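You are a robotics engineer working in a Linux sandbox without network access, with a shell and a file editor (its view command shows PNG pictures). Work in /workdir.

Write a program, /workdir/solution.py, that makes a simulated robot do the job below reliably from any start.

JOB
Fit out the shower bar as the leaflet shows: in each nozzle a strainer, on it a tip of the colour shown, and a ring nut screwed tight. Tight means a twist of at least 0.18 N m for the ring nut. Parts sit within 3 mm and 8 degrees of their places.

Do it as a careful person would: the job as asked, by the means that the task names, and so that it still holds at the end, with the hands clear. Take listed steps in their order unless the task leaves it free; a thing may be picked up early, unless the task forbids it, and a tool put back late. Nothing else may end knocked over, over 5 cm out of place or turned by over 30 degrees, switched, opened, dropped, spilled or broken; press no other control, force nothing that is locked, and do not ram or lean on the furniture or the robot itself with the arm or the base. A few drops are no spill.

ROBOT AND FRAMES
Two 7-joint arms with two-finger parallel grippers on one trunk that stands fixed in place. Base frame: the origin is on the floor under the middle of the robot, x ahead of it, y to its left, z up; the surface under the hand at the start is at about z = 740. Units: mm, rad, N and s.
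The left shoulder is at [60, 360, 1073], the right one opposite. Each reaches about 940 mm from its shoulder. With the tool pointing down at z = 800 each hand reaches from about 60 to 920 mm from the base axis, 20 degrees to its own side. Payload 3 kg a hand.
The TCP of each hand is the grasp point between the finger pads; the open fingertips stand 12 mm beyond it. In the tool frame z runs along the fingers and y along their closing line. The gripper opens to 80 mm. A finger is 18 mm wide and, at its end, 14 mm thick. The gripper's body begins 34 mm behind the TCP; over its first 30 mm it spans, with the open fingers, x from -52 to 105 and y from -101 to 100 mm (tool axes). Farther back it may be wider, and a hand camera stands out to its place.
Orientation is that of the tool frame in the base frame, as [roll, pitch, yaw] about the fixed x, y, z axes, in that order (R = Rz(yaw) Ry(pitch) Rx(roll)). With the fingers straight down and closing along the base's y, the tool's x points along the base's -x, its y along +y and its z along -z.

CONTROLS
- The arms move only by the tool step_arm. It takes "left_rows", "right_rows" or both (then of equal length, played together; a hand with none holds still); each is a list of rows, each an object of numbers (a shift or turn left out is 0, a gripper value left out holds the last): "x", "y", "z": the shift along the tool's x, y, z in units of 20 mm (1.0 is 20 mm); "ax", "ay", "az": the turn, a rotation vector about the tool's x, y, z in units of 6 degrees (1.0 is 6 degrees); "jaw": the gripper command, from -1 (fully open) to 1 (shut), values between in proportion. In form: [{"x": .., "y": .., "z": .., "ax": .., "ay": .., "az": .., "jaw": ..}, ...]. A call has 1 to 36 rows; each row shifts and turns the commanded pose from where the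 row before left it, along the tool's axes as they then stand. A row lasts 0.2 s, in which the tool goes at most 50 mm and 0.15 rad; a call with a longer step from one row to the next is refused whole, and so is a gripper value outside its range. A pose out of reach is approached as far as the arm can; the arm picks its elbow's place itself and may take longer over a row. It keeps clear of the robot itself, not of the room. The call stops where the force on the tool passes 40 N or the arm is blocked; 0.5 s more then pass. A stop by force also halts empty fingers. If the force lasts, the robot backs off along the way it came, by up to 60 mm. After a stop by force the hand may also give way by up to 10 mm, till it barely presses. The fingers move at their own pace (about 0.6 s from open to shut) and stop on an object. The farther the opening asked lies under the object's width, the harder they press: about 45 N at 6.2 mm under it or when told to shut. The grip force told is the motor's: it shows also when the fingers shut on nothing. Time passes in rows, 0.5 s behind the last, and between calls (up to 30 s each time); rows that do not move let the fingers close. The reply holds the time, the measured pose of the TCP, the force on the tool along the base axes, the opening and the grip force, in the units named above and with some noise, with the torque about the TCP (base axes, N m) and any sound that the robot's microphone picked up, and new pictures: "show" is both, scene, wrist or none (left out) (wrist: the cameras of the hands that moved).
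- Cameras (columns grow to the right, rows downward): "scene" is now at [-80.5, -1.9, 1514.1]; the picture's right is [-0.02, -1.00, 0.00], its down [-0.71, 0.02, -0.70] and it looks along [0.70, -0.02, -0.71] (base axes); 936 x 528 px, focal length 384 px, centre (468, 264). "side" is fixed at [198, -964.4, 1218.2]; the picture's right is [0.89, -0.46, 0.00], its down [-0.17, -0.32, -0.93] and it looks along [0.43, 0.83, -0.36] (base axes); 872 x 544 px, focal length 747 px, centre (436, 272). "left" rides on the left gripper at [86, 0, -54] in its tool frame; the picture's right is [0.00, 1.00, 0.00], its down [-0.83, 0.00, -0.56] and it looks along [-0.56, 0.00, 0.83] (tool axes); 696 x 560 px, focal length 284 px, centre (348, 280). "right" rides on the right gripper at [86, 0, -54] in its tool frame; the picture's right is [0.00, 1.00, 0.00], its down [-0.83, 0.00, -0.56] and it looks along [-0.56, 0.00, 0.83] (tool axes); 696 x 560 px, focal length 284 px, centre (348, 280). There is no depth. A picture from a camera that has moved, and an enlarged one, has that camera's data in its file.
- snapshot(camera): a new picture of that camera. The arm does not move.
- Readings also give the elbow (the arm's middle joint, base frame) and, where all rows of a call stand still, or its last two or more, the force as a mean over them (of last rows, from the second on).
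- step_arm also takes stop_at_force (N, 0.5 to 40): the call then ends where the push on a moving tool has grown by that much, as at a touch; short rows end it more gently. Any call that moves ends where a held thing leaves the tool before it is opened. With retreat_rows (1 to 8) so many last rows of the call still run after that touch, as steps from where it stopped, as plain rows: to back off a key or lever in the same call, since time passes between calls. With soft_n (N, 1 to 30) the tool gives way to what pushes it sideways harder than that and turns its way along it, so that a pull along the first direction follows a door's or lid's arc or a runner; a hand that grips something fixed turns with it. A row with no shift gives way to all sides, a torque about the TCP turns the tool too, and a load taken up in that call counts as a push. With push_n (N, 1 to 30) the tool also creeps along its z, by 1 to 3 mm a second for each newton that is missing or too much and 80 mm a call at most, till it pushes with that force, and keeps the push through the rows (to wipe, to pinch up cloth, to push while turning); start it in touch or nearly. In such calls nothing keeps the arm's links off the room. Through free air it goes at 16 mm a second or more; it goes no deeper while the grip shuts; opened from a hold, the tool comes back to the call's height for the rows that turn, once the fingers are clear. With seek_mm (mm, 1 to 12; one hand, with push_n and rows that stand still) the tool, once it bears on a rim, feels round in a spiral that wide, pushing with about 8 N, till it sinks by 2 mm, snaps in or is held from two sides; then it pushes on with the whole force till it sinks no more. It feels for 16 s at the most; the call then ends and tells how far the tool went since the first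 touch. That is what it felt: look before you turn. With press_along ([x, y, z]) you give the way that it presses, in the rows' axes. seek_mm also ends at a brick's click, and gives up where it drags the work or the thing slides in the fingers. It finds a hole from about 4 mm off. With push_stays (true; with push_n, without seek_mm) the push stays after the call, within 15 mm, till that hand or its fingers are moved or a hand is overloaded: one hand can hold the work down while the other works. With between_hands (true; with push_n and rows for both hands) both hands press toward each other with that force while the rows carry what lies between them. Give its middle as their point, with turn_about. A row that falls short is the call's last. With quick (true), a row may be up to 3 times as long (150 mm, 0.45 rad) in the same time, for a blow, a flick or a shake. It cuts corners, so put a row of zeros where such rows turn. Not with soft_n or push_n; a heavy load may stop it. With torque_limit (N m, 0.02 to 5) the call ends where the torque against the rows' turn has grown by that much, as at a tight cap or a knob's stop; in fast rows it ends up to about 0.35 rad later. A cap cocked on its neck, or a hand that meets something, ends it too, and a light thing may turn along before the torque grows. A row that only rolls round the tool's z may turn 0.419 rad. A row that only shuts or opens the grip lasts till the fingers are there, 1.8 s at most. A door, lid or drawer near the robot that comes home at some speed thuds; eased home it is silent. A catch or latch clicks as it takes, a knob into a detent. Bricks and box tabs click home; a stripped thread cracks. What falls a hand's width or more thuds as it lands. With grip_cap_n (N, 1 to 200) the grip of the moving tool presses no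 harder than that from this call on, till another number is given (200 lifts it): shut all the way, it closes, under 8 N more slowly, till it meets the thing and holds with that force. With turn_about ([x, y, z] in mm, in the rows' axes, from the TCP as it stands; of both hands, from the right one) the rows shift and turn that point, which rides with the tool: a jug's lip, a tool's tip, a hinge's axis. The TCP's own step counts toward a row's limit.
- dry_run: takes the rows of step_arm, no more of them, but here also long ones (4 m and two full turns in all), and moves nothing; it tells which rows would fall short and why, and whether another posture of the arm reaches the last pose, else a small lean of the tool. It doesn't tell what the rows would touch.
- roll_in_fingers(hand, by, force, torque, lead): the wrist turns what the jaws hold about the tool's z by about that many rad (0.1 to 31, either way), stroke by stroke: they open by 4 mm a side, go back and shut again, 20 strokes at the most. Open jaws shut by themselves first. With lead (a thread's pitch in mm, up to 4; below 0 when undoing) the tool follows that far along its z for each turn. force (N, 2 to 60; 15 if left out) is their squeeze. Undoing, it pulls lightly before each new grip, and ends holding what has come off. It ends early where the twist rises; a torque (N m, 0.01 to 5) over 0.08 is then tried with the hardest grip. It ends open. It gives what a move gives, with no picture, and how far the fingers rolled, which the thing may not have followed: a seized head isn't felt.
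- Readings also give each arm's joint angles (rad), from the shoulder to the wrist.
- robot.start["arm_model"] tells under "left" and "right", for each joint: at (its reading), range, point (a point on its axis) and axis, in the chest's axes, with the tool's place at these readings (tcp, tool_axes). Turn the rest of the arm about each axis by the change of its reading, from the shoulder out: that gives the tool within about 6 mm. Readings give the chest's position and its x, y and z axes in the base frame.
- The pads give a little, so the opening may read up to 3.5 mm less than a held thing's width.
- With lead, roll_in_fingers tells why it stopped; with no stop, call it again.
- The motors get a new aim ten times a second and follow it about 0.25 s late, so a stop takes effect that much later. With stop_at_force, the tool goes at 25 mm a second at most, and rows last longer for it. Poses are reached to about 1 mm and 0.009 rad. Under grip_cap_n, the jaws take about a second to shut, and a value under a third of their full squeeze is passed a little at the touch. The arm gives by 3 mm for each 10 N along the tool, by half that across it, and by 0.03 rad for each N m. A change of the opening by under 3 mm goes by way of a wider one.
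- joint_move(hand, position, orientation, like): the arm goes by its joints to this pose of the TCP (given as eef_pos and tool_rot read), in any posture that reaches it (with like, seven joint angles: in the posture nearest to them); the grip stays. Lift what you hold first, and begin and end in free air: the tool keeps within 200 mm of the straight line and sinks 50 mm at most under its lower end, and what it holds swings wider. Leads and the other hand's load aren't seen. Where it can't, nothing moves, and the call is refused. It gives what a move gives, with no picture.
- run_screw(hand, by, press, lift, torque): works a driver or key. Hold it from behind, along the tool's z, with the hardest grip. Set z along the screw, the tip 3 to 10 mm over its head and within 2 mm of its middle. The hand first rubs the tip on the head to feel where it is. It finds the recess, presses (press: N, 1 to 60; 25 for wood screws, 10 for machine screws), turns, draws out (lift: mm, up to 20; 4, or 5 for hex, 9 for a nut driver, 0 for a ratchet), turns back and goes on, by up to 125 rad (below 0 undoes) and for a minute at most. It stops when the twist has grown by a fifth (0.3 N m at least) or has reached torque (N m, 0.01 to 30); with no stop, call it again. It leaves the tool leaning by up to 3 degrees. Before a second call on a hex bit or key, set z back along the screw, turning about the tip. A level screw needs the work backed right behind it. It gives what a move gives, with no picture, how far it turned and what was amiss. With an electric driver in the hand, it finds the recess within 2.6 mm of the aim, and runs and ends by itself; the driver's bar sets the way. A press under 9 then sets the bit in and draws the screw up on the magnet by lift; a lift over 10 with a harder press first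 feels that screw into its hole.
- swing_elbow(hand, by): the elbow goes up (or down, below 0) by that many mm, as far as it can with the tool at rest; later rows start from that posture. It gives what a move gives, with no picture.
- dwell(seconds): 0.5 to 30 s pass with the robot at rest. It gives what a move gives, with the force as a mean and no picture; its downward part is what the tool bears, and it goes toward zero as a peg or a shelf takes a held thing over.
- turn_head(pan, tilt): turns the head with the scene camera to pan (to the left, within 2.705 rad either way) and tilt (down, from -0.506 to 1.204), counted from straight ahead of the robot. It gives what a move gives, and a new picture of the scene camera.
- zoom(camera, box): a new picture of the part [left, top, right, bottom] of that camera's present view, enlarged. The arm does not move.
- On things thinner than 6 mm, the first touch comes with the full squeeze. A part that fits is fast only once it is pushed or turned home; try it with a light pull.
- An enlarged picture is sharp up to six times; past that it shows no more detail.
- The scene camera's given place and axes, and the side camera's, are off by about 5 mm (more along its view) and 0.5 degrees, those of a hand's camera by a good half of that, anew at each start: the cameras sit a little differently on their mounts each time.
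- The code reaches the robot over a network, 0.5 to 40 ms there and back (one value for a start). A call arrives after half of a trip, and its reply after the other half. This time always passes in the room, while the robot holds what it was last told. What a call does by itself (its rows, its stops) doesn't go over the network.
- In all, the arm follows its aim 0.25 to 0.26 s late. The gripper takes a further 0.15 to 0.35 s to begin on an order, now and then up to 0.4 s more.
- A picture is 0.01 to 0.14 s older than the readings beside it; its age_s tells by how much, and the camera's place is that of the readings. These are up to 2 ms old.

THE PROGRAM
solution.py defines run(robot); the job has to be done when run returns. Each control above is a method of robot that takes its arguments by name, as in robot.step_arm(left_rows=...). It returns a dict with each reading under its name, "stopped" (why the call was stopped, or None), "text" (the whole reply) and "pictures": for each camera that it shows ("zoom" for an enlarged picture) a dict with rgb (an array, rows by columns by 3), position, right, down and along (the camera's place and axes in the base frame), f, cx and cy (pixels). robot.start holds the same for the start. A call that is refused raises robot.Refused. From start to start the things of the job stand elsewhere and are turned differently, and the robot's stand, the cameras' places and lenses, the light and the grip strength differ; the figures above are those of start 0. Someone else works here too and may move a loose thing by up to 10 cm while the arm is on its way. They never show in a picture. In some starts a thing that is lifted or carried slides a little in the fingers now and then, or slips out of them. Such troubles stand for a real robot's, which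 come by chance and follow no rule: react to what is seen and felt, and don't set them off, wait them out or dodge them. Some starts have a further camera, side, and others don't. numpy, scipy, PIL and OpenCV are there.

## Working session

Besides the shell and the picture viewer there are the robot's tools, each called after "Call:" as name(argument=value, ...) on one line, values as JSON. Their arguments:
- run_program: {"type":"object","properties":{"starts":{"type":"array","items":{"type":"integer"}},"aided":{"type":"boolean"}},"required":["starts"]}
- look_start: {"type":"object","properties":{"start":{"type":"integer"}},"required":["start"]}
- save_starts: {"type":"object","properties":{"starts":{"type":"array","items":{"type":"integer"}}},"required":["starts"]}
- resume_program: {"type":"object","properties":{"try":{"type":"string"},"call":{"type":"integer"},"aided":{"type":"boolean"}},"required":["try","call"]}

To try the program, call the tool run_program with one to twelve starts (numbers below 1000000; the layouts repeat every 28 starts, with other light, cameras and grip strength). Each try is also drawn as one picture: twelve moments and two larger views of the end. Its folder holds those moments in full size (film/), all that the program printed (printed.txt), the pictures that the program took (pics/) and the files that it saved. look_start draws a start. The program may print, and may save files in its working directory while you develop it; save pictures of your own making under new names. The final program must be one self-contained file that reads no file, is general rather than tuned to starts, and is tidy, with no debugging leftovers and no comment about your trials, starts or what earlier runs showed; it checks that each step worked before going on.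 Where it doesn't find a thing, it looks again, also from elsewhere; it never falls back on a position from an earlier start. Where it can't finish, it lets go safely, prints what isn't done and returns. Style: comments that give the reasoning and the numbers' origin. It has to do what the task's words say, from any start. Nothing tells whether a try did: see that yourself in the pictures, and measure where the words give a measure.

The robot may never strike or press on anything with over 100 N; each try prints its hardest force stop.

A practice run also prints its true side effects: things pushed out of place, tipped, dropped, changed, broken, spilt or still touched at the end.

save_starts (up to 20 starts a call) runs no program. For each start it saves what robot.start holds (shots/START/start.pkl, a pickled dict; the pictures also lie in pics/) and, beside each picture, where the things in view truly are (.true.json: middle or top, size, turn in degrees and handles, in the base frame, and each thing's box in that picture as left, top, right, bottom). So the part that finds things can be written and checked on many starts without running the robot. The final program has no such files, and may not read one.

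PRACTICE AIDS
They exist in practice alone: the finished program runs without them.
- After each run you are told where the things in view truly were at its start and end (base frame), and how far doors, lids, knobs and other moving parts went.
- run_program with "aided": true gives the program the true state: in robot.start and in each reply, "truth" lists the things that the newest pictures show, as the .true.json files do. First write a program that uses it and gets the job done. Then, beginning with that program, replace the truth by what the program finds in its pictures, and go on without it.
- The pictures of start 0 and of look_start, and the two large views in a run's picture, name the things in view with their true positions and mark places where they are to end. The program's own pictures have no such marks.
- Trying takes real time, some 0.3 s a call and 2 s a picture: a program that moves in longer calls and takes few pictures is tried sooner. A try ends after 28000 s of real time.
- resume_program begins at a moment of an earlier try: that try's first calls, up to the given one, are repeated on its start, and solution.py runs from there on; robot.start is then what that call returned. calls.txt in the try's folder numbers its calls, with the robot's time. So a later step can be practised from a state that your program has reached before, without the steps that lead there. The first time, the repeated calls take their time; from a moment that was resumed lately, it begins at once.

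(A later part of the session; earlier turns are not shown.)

```bash
cd /workdir && cat src/10_base.py src/15_parts.py src/30_arm.py
```

```text
"""Fit out the shower bar: in each of its five nozzles a strainer, on that a tip, and a ring nut.

Everything is found with the two hand cameras. Wide pictures give the bar, the leaflet, the holder
and the loose parts by their colours. Enlarged ones give a part's pose to a few tenths of a mm, by
laying the edges of its known shape on them. The nozzles' rims, seen from several sides, serve to
set the cameras true.

The job then goes step by step in the leaflet's order, each step planned from what has been seen
last. A part is looked at before it is gripped, again in the fingers, and once more on its nozzle.
One that has been moved or has fallen is looked for, stood up if need be, and fitted afresh. A nut
counts as tight when it is down and is seen to have turned on under a twist well over the one asked
for; one that has merely snagged on its tip is eased and tightened again.
"""

import math
from contextlib import suppress
from dataclasses import dataclass
from functools import cache, partial
from itertools import product

import cv2
import numpy as np
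from scipy.ndimage import map_coordinates
from scipy.optimize import least_squares, minimize
from scipy.spatial.transform import Rotation

# ---------------------------------------------------------------------------------------------
# Geometry (mm and rad, base frame)
# ---------------------------------------------------------------------------------------------

DEG = math.pi / 180
UP = np.array([0.0, 0.0, 1.0])
LEVEL = np.array([1.0, 1.0, 0.0])        # drops the height from a vector
BENCH_Z = 740.0


def length(v):
    return float(np.linalg.norm(v))


def unit(v):
    return v / (length(v) + 1e-9)


def turn(rotvec):
    return Rotation.from_rotvec(rotvec).as_matrix()


def rotvec(matrix):
    return Rotation.from_matrix(matrix).as_rotvec()


def wrap(angle, middle=0.0):
    return middle + (angle - middle + math.pi) % (2 * math.pi) - math.pi


def heading(angle):
    return np.array([math.cos(angle), math.sin(angle), 0.0])


def at_height(point, z):
    return np.array([point[0], point[1], z], float)


def tool_axes(yaw, lean):
    """Tool frame with a level closing line. At yaw 0 the hand's camera is on the robot's side;
    lean 0 is fingers down, and more lowers the camera's side."""
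    ahead, closing = heading(yaw), heading(yaw + math.pi / 2)
    along = math.sin(lean) * ahead - math.cos(lean) * UP
    return np.stack([-math.cos(lean) * ahead - math.sin(lean) * UP, closing, along], 1)


def frame_along(axis):
    """Some frame whose z is the axis."""
    x = np.cross([0.0, 1.0, 0.0] if abs(axis[1]) < 0.9 else [1.0, 0.0, 0.0], axis)
    x /= length(x)
    return np.stack([x, np.cross(axis, x), axis], 1)


def shortfall(value, wanted):
    return max(0.0, wanted - value)


# ---------------------------------------------------------------------------------------------
# The things of the job. Sizes were measured in enlarged hand camera pictures from several sides.
# ---------------------------------------------------------------------------------------------

class Shape:
    """A turned part, given by (radius, height over its foot) pairs.

    section goes round the cut face, rings are the edges that show crisply, flanks are the walls
    whose outline shows (the pads hold it by the last), and lumps are the convex pieces that carry
    the part's colour.
    """

    CELL = 0.1

    def __init__(self, section, rings, flanks=(), lumps=()):
        self.rings, self.flanks, self.lumps = rings, flanks, lumps
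        self.section = np.array(section, float)
        self.radius, self.height = self.section.max(0)
        # The cut face as a picture, mirrored about the axis and a shade thin, so that the
        # part's own skin does not count as hiding an edge.
        solid = np.zeros((600, 600), np.uint8)
        for side in (-1, 1):
            cv2.fillPoly(solid, [self._cells(self.section * [side, 1])], 1)
        self._solid = cv2.erode(solid, np.ones((5, 5), np.uint8))

    def _cells(self, pairs):
        return np.clip(np.round(pairs / self.CELL) + [300, 100], 0, 599).astype(np.int32)

    def edges(self, eye, above):
        """Points and tangents of the edges seen from the eye, all in the part's own frame."""
        points, tangents = [], []
        for r, z in self.rings:
            a = np.linspace(0, 2 * math.pi, int(5 * r) + 8, endpoint=False)
            points.append(np.stack([r * np.cos(a), r * np.sin(a), np.full_like(a, z)], 1))
            tangents.append(np.stack([-np.sin(a), np.cos(a), 0 * a], 1))
        for (r0, z0), (r1, z1) in self.flanks:
            cosine = (r0 + (r1 - r0) / (z1 - z0) * (eye[2] - z0)) / (length(eye[:2]) + 1e-6)
            for side in (-1, 1) if abs(cosine) < 1 else ():
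                out = heading(math.atan2(eye[1], eye[0]) + side * math.acos(cosine))
                line = np.linspace(r0 * out + z0 * UP, r1 * out + z1 * UP, int(z1 - z0))[1:-1]
                points.append(line)
                tangents.append(np.tile((r1 - r0) / (z1 - z0) * out + UP, (len(line), 1)))
        points, tangents = np.concatenate(points), np.concatenate(tangents)
        rays = (eye - points) / np.linalg.norm(eye - points, axis=1, keepdims=True)
        walk = points[:, None] + rays[:, None] * np.geomspace(0.6, 45, 24)[:, None]
        cells = self._cells(np.stack([np.hypot(walk[..., 0], walk[..., 1]), walk[..., 2]], -1))
        seen = ~self._solid[cells[..., 1], cells[..., 0]].any(1) & (points[:, 2] >= above)
        return points[seen], tangents[seen]


NOZZLE = Shape(section=[(9.52, -9), (13, -9), (13, -1.1), (11.92, 0), (9.52, 0)],
               rings=[(9.52, 0), (11.92, 0)])
STRAINER = Shape(
    section=[(0, 0), (7, 0), (7.9, 1), (7.9, 23), (10.9, 23), (10.9, 30.8), (10.2, 31.4), (4.4, 31.4), (4.4, 35.4),
             (3.7, 36.3), (0, 36.3)],
    rings=[(7.7, 1.2), (10.9, 22.8), (10.85, 30.8), (3.7, 36.3)],
    flanks=[((7.9, 1), (7.9, 23)), ((10.9, 23), (10.9, 31))],
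    lumps=[[(10.9, 23), (10.9, 31)], [(4.4, 31), (4.2, 36)]])
TIP = Shape(
    section=[(5, 0), (11, 0), (11, 4), (8, 4), (8, 18), (6.4, 22), (2.5, 22), (2.5, 6), (5, 6)],
    rings=[(5, 0), (11, 0), (11, 4), (6.4, 22), (2.5, 22)],
    flanks=[((8, 4), (8, 18))],
    lumps=[[(11, 0), (11, 4)], [(8, 4), (8, 18), (6.4, 22)]])
NUT = Shape(
    section=[(13.3, 0), (16.5, 0), (17.6, 1.5), (17.6, 24), (16.5, 25.6), (8.6, 25.6), (8.6, 22), (13.3, 22)],
    rings=[(13.3, 0), (16.5, 0), (16.5, 25.6), (8.6, 25.6)],
    flanks=[((18.2, 1.5), (18.2, 24))],
    lumps=[[(16.5, 0), (18.2, 1.5), (18.2, 24), (16.5, 25.6)]])
SHAPE = {'green': STRAINER, 'red': TIP, 'yellow': TIP, 'blue': TIP, 'black': NUT}


@dataclass(eq=False)
class Part:
    colour: str
    foot: np.ndarray
    axis: np.ndarray                     # from the foot to the top
    doubt: float = 0.5                   # how far off the place may be, mm

    @property
    def shape(self):
        return SHAPE.get(self.colour, NOZZLE)

    @property
    def middle(self):
        return self.foot + self.axis * self.shape.height / 2

    @property
    def core(self):
        """Middle of what carries the colour: a strainer has it on its collar only."""
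        return self.foot + self.axis * 28 if self.shape is STRAINER else self.middle

    @property
    def tilt(self):
        return math.acos(np.clip(self.axis[2], -1, 1))

    @property
    def lowest(self):
        return self.hoops(self.shape.section)[:, 2].min()

    def hoops(self, pairs, n=24):
        """Points round the part at these (radius, height) pairs."""
        a = np.linspace(0, 2 * math.pi, n, endpoint=False)
        local = [np.stack([r * np.cos(a), r * np.sin(a), np.full(n, z)], 1) for r, z in pairs]
        return self.foot + np.concatenate(local) @ frame_along(self.axis).T

    def moved(self, shift=0.0, rotation=np.eye(3), pivot=0.0):
        return Part(self.colour, pivot + shift + rotation @ (self.foot - pivot), rotation @ self.axis)

    def copy(self):
        return self.moved()

    def take_pose(self, other):
        self.foot, self.axis, self.doubt = other.foot, other.axis, other.doubt


# ---------------------------------------------------------------------------------------------
# The arms
# ---------------------------------------------------------------------------------------------

CAMERA_PLACE = np.array([86.0, 0.0, -54.0])


def swept(outline, y0, y1, spacing=2.0):
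    """Points on a line through (x, z) corners of the tool frame, swept from y0 to y1."""
    line = np.concatenate([np.linspace(a, b, math.ceil(math.dist(a, b) / spacing) + 1)
                           for a, b in zip(outline, outline[1:])])
    return np.array([(x, y, z) for y in np.linspace(y0, y1, math.ceil(abs(y1 - y0) / (2.5 * spacing)) + 1)
                     for x, z in line])


# The hand's underside, from the robot's description, pictures of its profile and touches on the bar.
HAND_BODY = np.concatenate([
    swept([(-27, -105), (-19, -60), (-17.5, -37), (-15, -34.5),
           (15, -34.5), (17.5, -37), (19, -60), (27, -105)], -101, 101),                        # housing
    swept([(-52, -84), (-52, -45), (-20, -45)], -18, 18),                                       # plug
    swept([(28, -87), (77, -66)], -6, 6),                                                       # stalk
    swept([(73, -63), (95, -50), (110, -71), (90, -86)], -14, 14),                              # camera
    swept([(-46, -250), (-46, -110), (46, -110), (46, -250)], -96, 96, 12)])                    # wrist


def fingers(opening, spacing=2.0, margin=0.0):
    """Each finger in three steps: 18 x 14 mm at its end, and cranked outwards above the pad."""
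    steps = ((9.0, 14, 12, -8), (9.5, 19, -8, -15), (10.5, 25, -15, -35))     # half width, thickness, from z, to z
    return [swept([(-x - margin, z1), (-x - margin, z0 + margin), (x + margin, z0 + margin), (x + margin, z1)],
                  side * (opening / 2 - margin), side * (opening / 2 + y + margin), spacing)
            for x, y, z0, z1 in steps for side in (-1, 1)]


@cache
def hand_skin(opening):
    return np.concatenate([HAND_BODY] + fingers(opening))


def clearance(pose, skin, blocks):
    """The gap between the hand and the nearest block, as far as it is under 16 mm."""
    points, gap = pose.carry(skin), 16.0
    for block in blocks:
        # Every 29th point is enough to tell a block that is far off.
        if block.clearance(points[::29]) < gap + 30:
            near = points if block.slope else points[points[:, 2] < block.top + block.dome + max(gap, 0)]
            gap = min(gap, block.clearance(near)) if len(near) else gap
    return gap


@dataclass
class Pose:
    tcp: np.ndarray
    yaw: float = 0.0
    lean: float = 0.0

    @property
    def axes(self):
        return tool_axes(self.yaw, self.lean)

    def shifted(self, shift):
        return Pose(self.tcp + shift, self.yaw, self.lean)

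    def carry(self, points):
        """From the tool frame to the base frame."""
        return self.tcp + points @ self.axes.T

    def steps_to(self, other, pace):
        """Poses on the straight way to the other, `pace` mm and 0.13 rad apart at most."""
        shift, yaw, lean = other.tcp - self.tcp, other.yaw - self.yaw, other.lean - self.lean
        count = max(1, math.ceil(max(length(shift) / pace, math.hypot(yaw, lean) / 0.13)))
        return [Pose(self.tcp + s * shift, self.yaw + s * yaw, self.lean + s * lean)
                for s in np.arange(1, count + 1) / count]


class Arm:
    """One arm with its gripper and its camera."""

    def __init__(self, robot, side):
        self.robot, self.side = robot, side
        self.sign = 1 if side == 'left' else -1
        self.shoulder = np.array([60.0, 360.0 * self.sign, 1073.0])
        self.mount = np.zeros(6)         # how the camera really sits, see Crew.calibrate
        self.offset = np.zeros(3)        # from this arm's figures to the frame both arms share
        self.wood = np.zeros(3)
        self.wall_y = 520.0              # as near as it can be, till the bar tells where it is
        picture = robot.start['pictures'][side]
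        told = self.told_camera(picture)
        # The pose readings and the camera's told place differ by a steady mm or two.
        self.bias = np.zeros(3)
        self.note(robot.start)
        self.bias = told.origin - self.tcp - self.axes @ CAMERA_PLACE
        self.lens = Camera(CAMERA_PLACE, self.axes.T @ told.axes, told.f, told.centre)
        self.size = np.array(picture['rgb'].shape[1::-1])
        self.forget_aim()

    # --- readings ---

    def note(self, reply):
        self.reply = reply
        self.axes = Rotation.from_euler('xyz', reply[self.side + '_tool_rot']).as_matrix()
        self.opening = reply[self.side + '_gripper_width']
        self.force = np.array(reply[self.side + '_wrist_force'])
        self.moment = np.array(reply[self.side + '_moment'])

    @property
    def tcp(self):
        return self.reply[self.side + '_eef_pos'] + self.bias + self.offset

    @property
    def pose(self):
        yaw = wrap(math.atan2(-self.axes[0, 1], self.axes[1, 1]), self.middle_yaw(self.tcp))
        return Pose(self.tcp, yaw, math.atan2(self.axes[:, 2] @ heading(yaw), -self.axes[2, 2]))

    def forget_aim(self):
        """Rows count from the commanded pose. After a stop or a row that fell short, that is the measured one."""
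        self.aim_tcp, self.aim_axes = self.tcp - self.offset, self.axes

    # --- reach ---

    def azimuth(self, point):
        return math.atan2(point[1] - self.shoulder[1], point[0] - self.shoulder[0])

    def middle_yaw(self, point):
        """The last joint turns 164 degrees each way from here, by the arm model's ranges."""
        return self.azimuth(point) - self.sign * 45 * DEG

    def posture(self, pose):
        """The arm at this pose with its elbow on top: the places of elbow and wrist from the shoulder,
        the sine of the wrist's downward bend, and the last joint's angle from its middle.

        By the arm model the upper arm is 327 mm long and the forearm 393, with its axis 12 degrees
        steeper. From the wrist a crank goes 88 mm on to the tool's axis, 207 mm over the TCP.
        """
        axes = pose.axes
        span = pose.tcp - 207 * axes[:, 2] - self.shoulder
        crank = unit(unit(span * LEVEL) @ axes[:, :2])
        for _ in range(3):               # crank and forearm set each other's direction
            wrist = span - 88 * axes[:, :2] @ crank
            ahead, reach = unit(wrist * LEVEL), length(wrist)
            pitch = (math.asin(wrist[2] / reach) - 12 * DEG
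                     - math.acos(min(1.0, (393 ** 2 - 327 ** 2 + reach ** 2) / (2 * 393 * reach))))
            bend = axes[:, 2] @ (math.sin(pitch) * ahead - math.cos(pitch) * UP)
            if bend < 0:
                break
            crank = unit(0.2 * crank + (math.cos(pitch) * ahead + math.sin(pitch) * UP) @ axes[:, :2])
        elbow = wrist - 393 * (math.cos(pitch + 12 * DEG) * ahead + math.sin(pitch + 12 * DEG) * UP)
        roll = wrap(-math.atan2(crank[1], -crank[0]), pose.yaw - self.azimuth(pose.tcp)) + self.sign * 45 * DEG
        return elbow, wrist, bend, roll

    def spare_reach(self, pose):
        """How far the pose is from the arm's limits, in mm or what counts as such. A wrist that is
        nearly straight makes the elbow swing wide; the elbow's housing stands out by 90 mm."""
        elbow, wrist, bend, roll = self.posture(pose)
        return min(719 - length(wrist), length(wrist) - 280, 200 * (bend - 0.1), (164 - abs(roll) / DEG) / 1.6,
                   self.wall_y - self.shoulder[1] - elbow[1] - 130)

    # --- moving ---

    def rows(self, frames):
        """Rows that take the commanded pose through these (tcp, axes)."""
        rows, tcp, axes = [], self.aim_tcp + self.offset, self.aim_axes
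        for next_tcp, next_axes in frames:
            step = np.append(axes.T @ (next_tcp - tcp) / 20, rotvec(axes.T @ next_axes) / (6 * DEG))
            rows.append(dict(zip(('x', 'y', 'z', 'ax', 'ay', 'az'), np.round(step, 5).tolist())))
            tcp, axes = next_tcp, next_axes
        return rows

    def play(self, frames, opening=None, **options):
        """Run through the frames, a row each. Returns why the robot stopped, or None."""
        for first in range(0, len(frames), 36):
            batch = frames[first:first + 36]
            rows = self.rows(batch)
            if opening is not None:
                rows[0]['jaw'] = 1 - opening / 40
            self.note(self.robot.step_arm(**{self.side + '_rows': rows}, **options))
            self.aim_tcp, self.aim_axes = batch[-1][0] - self.offset, batch[-1][1]
            if self.reply['stopped'] or length(self.tcp - batch[-1][0]) > 10:
                self.forget_aim()
            if self.reply['stopped']:
                return self.reply['stopped']
        return None

    def follow(self, poses, pace=40.0, **options):
        """Straight legs through the poses. A row's rest at each keeps the arm from cutting the
        corner, and two at the end let it come to rest for a picture."""
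        # Long turns and stops of the other arm shift the commanded pose unseen, while the measured
        # one is off by a mm: halfway between the two is the best guess.
        self.aim_tcp = (self.aim_tcp + self.tcp - self.offset) / 2
        self.aim_axes = turn(rotvec(self.axes @ self.aim_axes.T) / 2) @ self.aim_axes
        steps = []
        for start, end in zip([self.pose] + poses, poses):
            if length(end.tcp - start.tcp) + 100 * length(rotvec(end.axes @ start.axes.T)) > 2:
                steps += start.steps_to(end, pace) + [end]
        frames, stop = [(step.tcp, step.axes) for step in steps + poses[-1:]], None
        while frames and not stop:       # in pieces, as the elbow may wander by 30 mm a row
            count = max(2, min(int(self.raise_elbow() / 30), 14))
            stop, frames = self.play(frames[:count], **options), frames[count:]
        return stop

    def slide(self, shift, pace, **options):
        """A straight move from the commanded pose, which keeps what settle has made up for."""
        count = max(1, math.ceil(length(shift) / pace))
        start = self.aim_tcp + self.offset
        return self.play([(start + shift * (k + 1) / count, self.aim_axes) for k in range(count)], **options)

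    def feel(self, shift, step, limit=3):
        """Move step by step; returns whether a touch ended it. A slanting touch pushes mostly sideways,
        which wedges the hand without stopping it, so the whole force is read after each step."""
        count = math.ceil(length(shift) / step)
        return any(self.slide(shift / count, 4, stop_at_force=limit + 2) or length(self.force) > limit
                   for _ in range(count))

    def ease_off(self, pose):
        """Rise over the pose till the hand no longer presses. Where a touch has pushed it may be out of reach."""
        for _ in range(8):
            self.play([(at_height(pose.tcp, self.tcp[2] + 1.5), pose.axes)])
            if length(self.force) < 2:
                break

    def settle(self, pose):
        """The arm comes to rest in steps of about 1 mm and 0.009 rad: go to the nearest."""
        for _ in range(5):
            shift, spin = pose.tcp - self.tcp, rotvec(pose.axes @ self.axes.T)
            shift = np.where(abs(shift) > [0.55, 0.55, 1.2], np.round(shift), 0)
            spin = np.where(abs(spin) > 0.0065, spin, 0)
            if not (shift.any() or spin.any()) or length(shift) > 20 or length(spin) > 0.1:
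                return
            if self.play([(self.aim_tcp + self.offset + shift, turn(spin) @ self.aim_axes)]):
                return

    def twist(self, angle, pace=0.14, sink=0.0, **options):
        """Turn about the vertical through the TCP (anticlockwise from above) and sink meanwhile."""
        count = max(1, math.ceil(abs(angle) / pace))
        tcp, axes = self.aim_tcp + self.offset, self.aim_axes
        return self.play([(tcp - s * sink * UP, turn(s * angle * UP) @ axes)
                          for s in np.arange(1, count + 1) / count], **options)

    def raise_elbow(self):
        """Left to itself the elbow wanders sideways, towards the wall or a joint's limit. Returns
        the room that it then has."""
        def room():
            return self.wall_y - self.reply[self.side + '_elbow'][1] - 100

        left = np.cross(UP, unit(self.posture(self.pose)[1] * LEVEL))
        if not -100 < (self.reply[self.side + '_elbow'] - self.shoulder) @ left < np.clip(room() - 70, 25, 100):
            self.note(self.robot.swing_elbow(hand=self.side, by=200))
            self.forget_aim()
        return room()

    @property
    def shoulder_twist(self):
        return abs(self.reply[self.side + '_joint angles'][2])

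    def untwist(self):
        """While the upper arm passes the vertical, the first and third joints may wind up against
        each other, and the first then soon meets its limit. With the upper arm upright they
        unwind without anything else moving much."""
        joints = list(self.reply[self.side + '_joint angles'])
        like = [joints[0] + joints[2], 0.0, 0.0] + joints[3:]
        with suppress(self.robot.Refused):       # then nothing has moved, and the arm works on as it is
            self.note(self.robot.joint_move(hand=self.side, position=list(self.reply[self.side + '_eef_pos']),
                                            orientation=list(self.reply[self.side + '_tool_rot']), like=like))
            self.forget_aim()

    def grip(self, opening, squeeze=200):
        self.slide(np.zeros(3), 1, opening=opening, grip_cap_n=squeeze)

    # --- looking ---

    def told_camera(self, picture):
        axes = np.stack([picture['right'], picture['down'], picture['along']], 1)
        return Camera(picture['position'] + self.offset, axes, float(picture['f']),
                      np.array([picture['cx'], picture['cy']], float))

    def camera_at(self, tcp, axes):
        lens = self.lens
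        return Camera(tcp + axes @ lens.origin, axes @ lens.axes, lens.f, lens.centre).remounted(self.mount)

    def view(self, picture, opening):
        told = self.told_camera(picture)
        view = View(picture['rgb'], told.remounted(self.mount), self.wood)
        view.hand_axes = told.axes @ self.lens.axes.T
        view.hand_tcp = told.origin - view.hand_axes @ CAMERA_PLACE
        lumps = fingers(opening, 50, 2.0) + [swept([(-21, -44), (-21, -35), (21, -35), (21, -44)], -101, 101, 50)]
        view.hidden = view.cover([view.hand_tcp + lump @ view.hand_axes.T for lump in lumps])
        return view

    def snapshot(self):
        return self.robot.snapshot(camera=self.side)['pictures'][self.side]

    def zoom(self, point, radius):
        """An enlarged picture of all within `radius` of the point, six times at most."""
        camera = self.camera_at(self.tcp, self.axes)
        share = np.clip(2 * radius * camera.scale(point) / self.size[1], 1 / 6, 1)
        half = self.size * share / 2
        middle = np.clip(camera.project(point), half, self.size - half)
        box = np.round(np.append(middle - half, middle + half)).astype(int).tolist()
        return self.robot.zoom(camera=self.side, box=box)['pictures']['zoom']

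    def look(self, point=None, radius=None):
        return self.view(self.snapshot() if point is None else self.zoom(point, radius), self.opening)
```

```bash
cd /workdir && cat src/40_bench.py src/50_moves.py src/65_nut.py
```

```text
# ---------------------------------------------------------------------------------------------
# What stands on the bench
# ---------------------------------------------------------------------------------------------

NOZZLE_Z = BENCH_Z + 68.0
NOZZLE_PITCH = 70.0
WALL_Y = 690.0                           # the room's wall, left of the bar's middle
# Height of a part's foot over the nozzle's rim once it is in its place. The nut first rests on
# the thread, and two turns of 2 mm bring it down to its stop.
SEAT = {STRAINER: -22.5, TIP: 8.7, NUT: -5.2}
NUT_TIGHT = -9.3
# A part is let go this far over its seat and drops home by itself. For the strainer that keeps the
# fingertips, which reach below its collar, off the nozzle.
RELEASE = {STRAINER: 6.0, TIP: 1.0, NUT: 1.0}


@dataclass
class Block:
    """Something in the way: a box on the bench, grown sideways by `rounding` and all round by
    `dome`. Its top may slope up along its own x. As nothing overhangs, a hand that is clear of a
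    block can also rise straight up from there."""
    centre: np.ndarray
    angle: float
    half: tuple
    top: float
    rounding: float = 0.0
    dome: float = 0.0
    slope: float = 0.0

    def roof(self, x):
        return self.top + self.slope * np.clip(x + self.half[0], 0, 2 * self.half[0])

    def clearance(self, points):
        x, y = points[:, 0] - self.centre[0], points[:, 1] - self.centre[1]
        cos, sin = math.cos(self.angle), math.sin(self.angle)
        x, y = cos * x + sin * y, cos * y - sin * x
        aside = corner_distance(abs(x) - self.half[0], abs(y) - self.half[1]) - self.rounding
        if self.slope:
            return float(np.maximum(aside, (points[:, 2] - self.roof(x)) / math.hypot(1, self.slope)).min())
        return float(corner_distance(aside, points[:, 2] - self.top).min()) - self.dome

    def hull(self, margin):
        ring = np.array([heading(a) for a in (np.arange(12) + 0.5) * 30 * DEG])
        rim = np.sign(ring) * [*self.half, 0] + ring * (self.rounding + self.dome + margin)
        lid = rim + np.outer(self.roof(rim[:, 0]) + 0.75 * self.dome + margin - BENCH_Z, UP)
        return at_height(self.centre, BENCH_Z) + np.concatenate([rim, lid]) @ turn(self.angle * UP).T


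def corner_distance(a, b):
    """Distance from the quarter plane a <= 0, b <= 0; below 0 inside it."""
    return np.hypot(np.maximum(a, 0), np.maximum(b, 0)) + np.minimum(np.maximum(a, b), 0)


def block_of(part):
    top = part.hoops(part.shape.section)[:, 2].max()
    half = part.shape.height / 2 * math.sin(part.tilt)
    return Block(part.middle, math.atan2(part.axis[1], part.axis[0]), (half, 0), top, part.shape.radius + 1)


@dataclass
class Fixture:
    """Where a big thing stands. Its own x runs away from the robot, its y along its length."""
    centre: np.ndarray
    angle: float

    def point(self, x, y, z=BENCH_Z):
        return at_height(self.centre + turn(self.angle * UP) @ [x, y, 0], z)

    def block(self, x, y, half, height, **form):
        return Block(self.point(x, y), self.angle, half, BENCH_Z + height, **form)


def find_fixture(views, colour, levels, inside, outside, x_range, max_angle, known=()):
    """Lay a pattern of boxes (x0, x1, y0, y1) on a plan of the bench: those `inside` should have
    the colour at all the levels, those `outside` not. The `known` blocks are left out. Returns the
    best place and its score, 1 for a full match."""
    cell, half = 2.0, np.array([130, 270])
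    x, y = np.meshgrid(np.arange(x_range[0] - half[0], x_range[1] + half[0], cell),
                       np.arange(-850, 850, cell), indexing='ij')
    coloured, seen = np.zeros(x.shape), np.zeros(x.shape)
    for view in views:
        mask, match, visible = view.mask(colour), True, True
        hidden = view.hidden | view.cover([block.hull(2.0) for block in known])
        for z in levels:
            points = np.stack([x, y, np.full_like(x, z)], -1)
            column, row = np.moveaxis(np.clip(view.camera.project(points), 0, view.size - 1).astype(int), -1, 0)
            visible = visible & view.shows(points) & ~hidden[row, column]
            match = match & mask[row, column]
        coloured += match & visible
        seen += visible
    plan = ((2 * coloured - seen) / np.maximum(seen, 1)).astype(np.float32)

    u, v = np.meshgrid(*(np.arange(-h, h + 1, cell) for h in half), indexing='ij')
    best = (None, -1.0)
    for angle in np.arange(-max_angle, max_angle + 0.1, 1.5) * DEG:
        a, b = u * math.cos(angle) + v * math.sin(angle), v * math.cos(angle) - u * math.sin(angle)
        yes, no = (sum((a >= x0) & (a < x1) & (b >= y0) & (b < y1) for x0, x1, y0, y1 in boxes)
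                   for boxes in (inside, outside))
        pattern = (yes / yes.sum() - no / no.sum()) / 2
        scores = cv2.matchTemplate(plan, pattern.astype(np.float32), cv2.TM_CCORR)
        at = np.unravel_index(scores.argmax(), scores.shape)
        if scores[at] > best[1]:
            best = Fixture(np.array([x[at] + half[0], y[at] + half[1], BENCH_Z]), angle), float(scores[at])
    return best


class Bench:
    """The fixtures, the loose parts as last seen, and what sits on each nozzle."""

    def __init__(self):
        self.bar = self.leaflet = self.holder = None
        self.loose = []
        self.ghosts = []                 # sightings that a close look did not bear out
        self.stacks = [[] for _ in range(5)]

    def nozzle(self, index):
        """The nozzle as a part whose foot is the middle of its rim; counted from the robot's right."""
        return Part('steel', self.bar.point(0, (index - 2) * NOZZLE_PITCH, NOZZLE_Z), UP)

    def nozzle_under(self, part):
        if part.middle[2] < NOZZLE_Z - 15:
            return None
        return next((i for i in range(5) if length((part.middle - self.nozzle(i).foot) * LEVEL) < 13), None)

    def fitted(self):
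        return [part for stack in self.stacks for part in stack]

    # --- the fixtures ---

    def find_bar(self, views):
        """By its two green clamps, 64 x 22 mm, 48 high and 352 apart. Good to about 10 mm."""
        ends = (-176, 176)
        around = [(x - 8, x + 8, y - 11, y + 11) for x in (-38, 38) for y in ends]
        around += [(-32, 32, y + side - 5, y + side + 5) for y in ends for side in (-16, 16)]
        bar, score = find_fixture(views, 'green', (BENCH_Z + 7, BENCH_Z + 44),
                                  [(-27, 27, y - 7, y + 7) for y in ends], around, (500, 950), 15)
        self.bar = bar if score > 0.2 else None

    def find_leaflet_and_holder(self, views):
        """The leaflet by its pale lower edge, 418 mm long, behind the bar; then the white holder.
        Returns whether both were found."""
        self.leaflet = self.holder = None
        x = self.bar.centre[0]
        leaflet, score = find_fixture(
            views, 'pale', (BENCH_Z + 2,), [(2, 22, -209, 209)],
            [(-22, -2, -209, 209), (2, 14, -260, -215), (2, 14, 215, 260)], (x + 40, x + 300), 30, self.fixed_blocks())
        self.leaflet = leaflet if score > 0.3 else None
        around = [(-32, -22, -115, 115), (22, 32, -115, 115), (-20, 20, -140, -117), (-20, 20, 117, 140)]
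        holder, score = find_fixture(views, 'pale', (BENCH_Z + 5, BENCH_Z + 14), [(-20, 20, -115, 115)],
                                     around, (400, 950), 30, self.fixed_blocks())
        self.holder = holder if score > 0.5 else None
        return bool(self.leaflet and self.holder)

    def fixed_blocks(self, colour=None):
        """The fixtures, or those of them that show this colour. Nearly all show black somewhere."""
        bar = self.bar
        blocks = [(bar.block(0, 0, (0, 185), 25, dome=16.8), ''),                                   # pipe
                  (bar.block(0, -209, (19, 9), 44), 'yellow red'),                                  # brass cap
                  (bar.block(0, 203, (25, 3), 50), '')]                                             # flange
        for y in (-176, 176):                                                                       # clamps, bolts
            blocks += [(bar.block(0, y, (32, 11), 48), 'green'), (bar.block(0, y, (25, 0), 52, rounding=5), '')]
        blocks += [(Block(self.nozzle(i).foot, 0, (0, 0), NOZZLE_Z, 13), '') for i in range(5)]
        if self.leaflet:                                       # 265 mm high, leaning back by 30 degrees
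            sheet = self.leaflet.block(70, 0, (76, 218), 0, slope=1 / math.tan(30 * DEG))
            blocks.append((sheet, 'green red yellow blue'))
        if self.holder and colour != 'black':
            blocks.append((self.holder.block(0, 0, (21, 117), 15), ''))
        return [block for block, colours in blocks if colour in (None, 'black') or colour in colours]

    def blocks(self, but=()):
        """All that a hand has to keep clear of."""
        wall = self.bar.block(0, WALL_Y + 100, (900, 100), 1000)
        return self.fixed_blocks() + [wall] + [block_of(p) for p in self.loose + self.fitted() if p not in but]

    def blocks_round(self, index, but=()):
        """The same for work on one nozzle."""
        foot = self.nozzle(index).foot
        return [block for block in self.blocks(but) if not block.rounding or length((block.centre - foot) * LEVEL) > 10]

    def way_out(self, part):
        """The shift that draws a part out from under the bulge of the pipe and its ends."""
        rim = (part.hoops(part.shape.section) - self.bar.centre) @ turn(self.bar.angle * UP)
        side = math.copysign(1, rim[:, 0].mean())
        under = rim[(rim[:, 1] > -220) & (rim[:, 1] < 208) & (rim[:, 2] < 25)]
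        depth = (np.where(under[:, 1] > 198, 27, 21) - side * under[:, 0]).max(initial=0)
        return side * depth * heading(self.bar.angle) * (abs(rim[:, 0].mean()) > 15)

    def has_room(self, point):
        """On this bench's top, which reaches from 490 mm before the bar to 330 behind it."""
        x, y, _ = (point - self.bar.centre) @ turn(self.bar.angle * UP)
        return -490 < x < 320 and abs(y) < 635

    # --- the loose parts ---

    def blind(self, view, colour=None):
        """Where the view tells nothing of loose parts (of this colour)."""
        blocks = self.fixed_blocks(colour) + [block_of(p) for p in self.fitted() if colour in (None, p.colour)]
        return view.hidden | view.cover([block.hull(2.0) for block in blocks])

    def sightings(self, view, colour):
        """Patches of the colour with about a part's size, taken for upright parts."""
        shape, blind = SHAPE[colour], self.blind(view, colour)
        rim = cv2.dilate(np.pad(blind, 1, constant_values=True).astype(np.uint8), np.ones((5, 5)))[1:-1, 1:-1] > 0
        height = np.mean([z for _, z in shape.lumps[0]]) if shape is STRAINER else 0.45 * shape.height
        for patch in view.patches(colour, blind):
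            spot = view.camera.on_level(pixels_of(patch).mean(0), BENCH_Z + height)
            if not self.has_room(spot):
                continue
            part = Part(colour, at_height(spot, BENCH_Z), UP)
            outline = view.outline(part)
            if 0.3 < patch.sum() / max(outline.sum(), 1) < 2.2 and outline[patch].mean() > 0.45:
                cut_off = (patch & rim).any()
                part.doubt = 2.5 / view.camera.scale(spot) + cut_off * shape.radius
                yield part

    def update(self, view):
        """Take in a wide view: better places, new parts, and parts that are no longer there."""
        in_the_open = ~self.blind(view)
        for colour in SHAPE:
            for sighting in self.sightings(view, colour):
                def gap(part):           # across the line of sight, as a fallen part lies lower
                    behind = view.camera.on_level(view.camera.project(part.core), sighting.core[2])
                    return length(behind - sighting.core) - part.doubt - sighting.doubt
                known = min((p for p in self.loose + self.ghosts if p.colour == colour), key=gap, default=None)
                if known is None or gap(known) > 9:
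                    self.loose.append(sighting)
                elif sighting.doubt < known.doubt:
                    known.take_pose(sighting)
            mask = view.mask(colour)
            others = view.cover([block_of(p).hull(0) for p in self.loose if p.colour != colour])
            for part in [p for p in self.loose if p.colour == colour and view.shows(p.core, 15)]:
                outline = view.outline(part)
                if (view.camera.scale(part.core) > 0.7 and (in_the_open & ~others)[outline].mean() > 0.8
                        and mask[outline].mean() < 0.05):
                    self.loose.remove(part)


# ---------------------------------------------------------------------------------------------
# Getting about and getting one's bearings
# ---------------------------------------------------------------------------------------------

CRUISE_Z = NOZZLE_Z + 31 + 13            # the top of a fitted tip, and room to spare


class Trouble(Exception):
    """A step did not go as planned. The job looks again and plans anew."""


class GiveUp(Exception):
    """There is no safe way to go on."""


def is_knock(stop):
    return bool(stop) and ('blocked' in stop or 'limit' in stop)


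class Crew:
    """The two arms at the bench. One works while the other waits out of its way."""

    def __init__(self, robot):
        self.robot = robot
        self.arms = [Arm(robot, 'right'), Arm(robot, 'left')]
        self.bench = Bench()
        self.knocks = 0

    @staticmethod
    def parking(arm):
        """Out to the side with the upper arm upright, and with the left hand 50 mm off the wall."""
        return Pose(np.array([530.0, min(480.0 * arm.sign, arm.wall_y - 150), 980.0]))

    def spare_room(self, arm, pose):
        """The arm's spare reach, or less where it comes near the parked one."""
        other = self.arms[arm is self.arms[0]]
        return min(arm.spare_reach(pose), length((pose.tcp - self.parking(other).tcp) * LEVEL) - 280)

    def is_parked(self, arm):
        return arm is None or length(arm.tcp - self.parking(arm).tcp) < 20

    def park(self, arm):
        if not self.is_parked(arm):
            self.route(arm, self.parking(arm))
        if arm.shoulder_twist > 1.0:
            arm.untwist()

    def travel(self, arm, goal, **options):
        self.park(self.arms[arm is self.arms[0]])
        if arm.shoulder_twist > 1.9:
            self.route(arm, self.parking(arm), **options)
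            arm.untwist()
        self.route(arm, goal, **options)

    @staticmethod
    def lifted(pose, skin):
        """The pose, raised if need be till the hand and its load pass over all but the leaflet."""
        return pose.shifted(UP * max(0.0, CRUISE_Z - pose.carry(skin)[:, 2].min()))

    def route(self, arm, goal, skin=None, opening=None):
        """Straight up, across, and straight down to the goal. Where the way across would graze
        the leaflet or the wall or leave the arm's reach, it is taken nearer to the robot. For a
        big turn the hand stands upright, so that the last joint alone makes it."""
        skin = hand_skin(round(max(arm.opening, opening or 0))) if skin is None else skin
        start, end = self.lifted(arm.pose, skin), self.lifted(goal, skin)
        tall = [block for block in self.bench.blocks() if block.slope or block.top > CRUISE_Z] if self.bench.bar else []
        room = min(12, clearance(start, skin, tall) - 1, clearance(end, skin, tall) - 1)
        reach = min(0, arm.spare_reach(start), arm.spare_reach(end))
        big_turn = abs(end.yaw - start.yaw) > 45 * DEG and max(abs(start.lean), abs(end.lean)) > 22 * DEG

        def corner(pose, pull, upright):
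            tcp = pose.tcp
            if pull:
                pull = min(pull, length((tcp - arm.shoulder) * LEVEL) - 480)
                tcp = at_height(tcp - pull * heading(arm.azimuth(tcp)), max(start.tcp[2], end.tcp[2]))
            return self.lifted(Pose(tcp, pose.yaw, 0.0 if upright else pose.lean), skin)

        def flaw(step):
            low = shortfall(step.carry(skin)[:, 2].min(), CRUISE_Z - 6)
            return shortfall(arm.spare_reach(step), reach) + 10 * (low + shortfall(clearance(step, skin, tall), room))

        least = math.inf
        for upright, pull in product((big_turn, not big_turn), range(0, 401, 50)):
            way = [start, corner(start, pull, upright), corner(end, pull, upright), end]
            worst = max(flaw(step) for a, b in zip(way, way[1:]) for step in a.steps_to(b, 40))
            if worst < least:
                least, corners = worst, way
            if worst == 0:
                break
        # The fingers change their opening only once they are up and clear.
        if opening is not None and abs(opening - arm.opening) > 3:
            stop = arm.follow([start]) or arm.follow(corners[1:] + [goal], opening=opening)
        else:
            stop = arm.follow(corners + [goal])
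        self.check(arm, goal, stop)

    def check(self, arm, goal, stop):
        self.knocks += is_knock(stop)
        if self.knocks > 3 and is_knock(stop):
            raise GiveUp('the arms keep meeting things that were not seen')
        if stop:
            raise Trouble(stop)
        if length(arm.tcp - goal.tcp) > 8 or length(rotvec(goal.axes @ arm.axes.T)) > 0.04:
            raise Trouble(f'the {arm.side} arm does not reach its pose')

    def hover(self, arm, point, height, turned=0.0, lean=0.0):
        """Take the open hand that high over the point, or as near to that as it can go. `turned`
        counts from the arm's own direction. Returns False if there is no such place."""
        skin, blocks, azimuth = hand_skin(80), self.bench.blocks(), arm.azimuth(point)
        for out in sorted(range(-375, 200, 15), key=abs):
            pose = Pose(point + out * heading(azimuth) + (height + max(0, -out / 3)) * UP, azimuth + turned, lean)
            if self.spare_room(arm, pose) > 10 and clearance(pose, skin, blocks) > 15:
                self.travel(arm, pose, opening=80)
                return True
        return False

    def nearest_arm(self, point):
        return min(self.arms, key=lambda arm: length(point - arm.shoulder))

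    # --- the first look round ---

    def get_bearings(self):
        """Find the fixtures and the parts, and set both hand cameras true on the way."""
        pictures = []
        for x, y in ((600, 230), (540, 150), (700, 180)):
            for arm in self.arms:
                self.route(arm, Pose(np.array([x, y * arm.sign, 1060.0])), opening=80)
                pictures.append((arm, arm.snapshot()))
                if len(pictures) <= 2:
                    arm.wood = wood_tint(arm.view(pictures[-1][1], 80))
            views = [arm.view(picture, 80) for arm, picture in pictures]
            self.bench.find_bar(views)
            if self.bench.bar and self.bench.find_leaflet_and_holder(views):
                break
        if not self.bench.bar:
            raise GiveUp('the shower bar is not to be seen')
        for arm in self.arms:
            arm.wall_y = self.bench.bar.centre[1] + WALL_Y
        for arm in self.arms:
            self.calibrate(arm)
        views = [arm.view(picture, 80) for arm, picture in pictures]
        self.bench.find_leaflet_and_holder(views)
        for view in views:
            self.bench.update(view)

    def calibrate(self, arm):
        """Find how the camera sits on the hand, and just where the bar is.

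        The camera is some 3 mm and 0.3 degrees off its told place, and a tip has under 1 mm of
        play. Seen with the hand turned and leant both ways, from near and far, the nozzles' rims
        stay in one place only if the mount is right.
        """
        bar, own = self.bench.bar, 2 + arm.sign
        rims = []                        # (nozzle, camera as told, pixel of the rim's middle)
        slack = np.array([3, 3, 3, 0.01, 0.01, 0.01, 20, 20, 4, 0.1])

        def rim_at(q, index):
            return Fixture(bar.centre + q[6:9], bar.angle + q[9]).point(0, (index - 2) * NOZZLE_PITCH, NOZZLE_Z + q[8])

        def misses(q):
            return np.concatenate([(told.remounted(q[:6]).project(rim_at(q, i)) - pixel) / told.scale(rim_at(q, i))
                                   for i, told, pixel in rims] + [np.zeros(0)])

        q = np.zeros(10)
        looks = (170, 0, 0), (50, 0, 0), (60, 80, -20), (70, 80, 20), (70, -80, 20), (60, -80, -20)
        for height, turned, lean in looks:
            if not self.hover(arm, rim_at(q, own), height, turned * DEG, lean * DEG):
                continue
            roam = 14 if height > 100 else 7
            for index in range(5) if height > 100 else (own, own + arm.sign):
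                picture = arm.zoom(rim_at(q, index), 18 + roam)
                view = arm.view(picture, arm.opening)
                rim, support = fit_part([view], Part('steel', rim_at(q, index), UP), (20, 20, 3, 0, 0, 0), roam)
                if support > 0.3:
                    rims.append((index, arm.told_camera(picture), view.camera.project(rim.foot)))
            q = least_squares(lambda q: np.append(misses(q), 0.1 * q / slack), q, x_scale=slack,
                              loss='soft_l1', f_scale=0.3).x
            arm.mount = q[:6]
        if len(rims) < 9 or np.median(abs(misses(q))) > 0.3:
            raise GiveUp(f'the {arm.side} camera does not see the nozzles clearly')
        # The first arm says where the bar is; the other's figures are shifted to agree with it.
        if arm is self.arms[0]:
            self.bench.bar = Fixture(at_height(rim_at(q, 2), BENCH_Z), bar.angle + q[9])
        arm.offset = arm.offset + self.bench.nozzle(own).foot - rim_at(q, own)


def wood_tint(view):
    """Wood fills most of the bench's near half, so the median there is its tint."""
    x, y = np.meshgrid(np.arange(450, 800, 10.0), np.arange(-450, 400, 10.0))
    points = np.stack([x, y, np.full_like(x, BENCH_Z)], -1).reshape(-1, 3)
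    return np.median(sample(view.tint, view.camera.project(points[view.shows(points)])), 0)


# ---------------------------------------------------------------------------------------------
# Turning a nut
# ---------------------------------------------------------------------------------------------

THREAD_PITCH = 2.0
# N m. From its seat on, a nut's twist grows by about 0.02 a degree. One that has merely snagged on
# the tip's flange drags at about 0.25 and then stops dead. So a nut counts as tight once it is seen
# to turn on under more than that, which is also well over the 0.18 that the job asks for.
TWIST_FELT, TWIST_AIM, TWIST_LIMIT, UNDO_LIMIT = 0.15, 0.3, 0.7, 1.0
TURNED_ON = 3 * DEG                      # the ribs are read to about a degree


class NutTurner:
    """One hand at one nut. It turns in strokes about the vertical, the first from `start`."""

    def __init__(self, job, index):
        plan = job.planner.strokes(index)
        if plan is None:
            raise GiveUp(f'no hand can turn nut {index + 1}')
        self.arm, self.start, self.stroke = plan
        self.job, self.index, self.nut = job, index, job.bench.stacks[index][2]
        self.home = Part('black', job.bench.nozzle(index).foot + NUT_TIGHT * UP, UP)
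        self.is_tight = False

    def is_down(self):
        return self.nut.foot[2] < self.home.foot[2] + 1.5

    def round_nut(self, yaw):
        return Pose(self.start.tcp + (self.nut.foot[2] - self.home.foot[2]) * UP, yaw, self.start.lean)

    def height_after(self, angle):
        """Of the nut's foot, turned anticlockwise by that angle from where it is."""
        return np.clip(self.nut.foot[2] + THREAD_PITCH * angle / (2 * math.pi), self.home.foot[2], NOZZLE_Z + SEAT[NUT])

    def go(self, pose, **options):
        self.job.crew.check(self.arm, pose, self.arm.follow([pose], 6, **options))

    def lower_hand(self):
        self.go(self.round_nut(self.start.yaw), stop_at_force=8)

    def grip_at(self, pose, squeeze):
        self.go(pose)
        self.arm.settle(pose)
        self.arm.grip(0, squeeze)

    def take_hold(self, yaw, squeeze):
        self.grip_at(self.round_nut(yaw), squeeze)
        if not 30 < self.arm.opening < 40:
            raise Trouble(f'the fingers do not find nut {self.index + 1}')

    def look(self):
        """Note the nut's height, and return the angle of its ribs."""
        view = self.arm.look(self.nut.middle, 32)
        seen, support = fit_part([view], self.nut, (0.5, 0.5, 3, 0.03, 0.03, 0), 6)
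        seen = seen if support > SEEN else self.nut
        self.nut.foot[2] = seen.foot[2]
        return rib_angle(view, seen)

    def look_from_above(self):
        self.job.reach(self.arm, self.start.shifted(35 * UP), self.start, opening=SCREW_OPENING)
        self.look()

    def turn_nut(self, yaw, angle, squeeze, torque):
        """One stroke that follows the thread. Returns whether the torque ended it."""
        self.take_hold(yaw, squeeze)
        stop = self.arm.twist(angle, sink=self.nut.foot[2] - self.height_after(angle), torque_limit=torque)
        self.nut.foot[2] = self.height_after(self.arm.pose.yaw - yaw)
        self.arm.grip(SCREW_OPENING)
        return 'torque' in (stop or '')

    def tighten(self):
        """Turn on in steps of 2 degrees till the nut is tight or stuck; returns False if it is neither.
        The pads creep between two ribs, so there is room to meet two of those."""
        arm, onward = self.arm, min(70 * DEG, self.stroke)
        self.take_hold(max(arm.pose.yaw, self.start.yaw - self.stroke + onward), 35)
        highest, ribs = 0.0, []          # how the ribs stood at each high reading
        for count in range(round(onward / (2 * DEG))):
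            stop = arm.twist(-2 * DEG, pace=0.012)
            highest = max(highest, arm.moment[2])
            if arm.moment[2] > TWIST_AIM:
                ribs.append(self.look())
                # Counted from the second, as a single high reading may be noise.
                self.is_tight = len(ribs) > 2 and TURNED_ON <= (ribs[1] - ribs[-1]) % (30 * DEG) < 20 * DEG
            runs_free = count > 10 and highest < TWIST_FELT
            if stop or self.is_tight or highest > TWIST_LIMIT or runs_free:
                break
        arm.grip(SCREW_OPENING)
        return len(ribs) > 2 or highest > TWIST_LIMIT

    def run_down(self):
        """Running free the nut takes about 0.02 N m. At 15 N the pads slip at about 0.3 N m, so
        meeting the seat at speed does no harm. Two turns should do; three and a half may."""
        self.lower_hand()
        for _ in range(math.ceil(7 * math.pi / self.stroke)):
            if self.turn_nut(self.start.yaw, -self.stroke, 15, 0.14) and self.tighten():
                break
        else:
            self.tighten()
        self.arm.slide(40 * UP, 10)

    def clear_snag(self):
        """Ease the nut and turn the tip a little, holding it by what stands out of the nut."""
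        back = min(50 * DEG, self.stroke)
        self.lower_hand()
        self.turn_nut(self.start.yaw - back, back, 35, UNDO_LIMIT)
        rise = NUT.height - GRIP_STANDING[NUT] + 2 + fingertips(self.start.lean)
        self.grip_at(self.round_nut(self.start.yaw).shifted(rise * UP), 10)
        self.arm.twist(-12 * DEG, pace=0.04)
        self.arm.grip(SCREW_OPENING)

    def undo(self):
        """Two and a half turns free the nut, so that it can be lifted off."""
        self.lower_hand()
        for _ in range(math.ceil(5 * math.pi / self.stroke)):
            self.turn_nut(self.start.yaw - self.stroke, self.stroke, 35, UNDO_LIMIT)
        self.arm.slide(40 * UP, 10)
```

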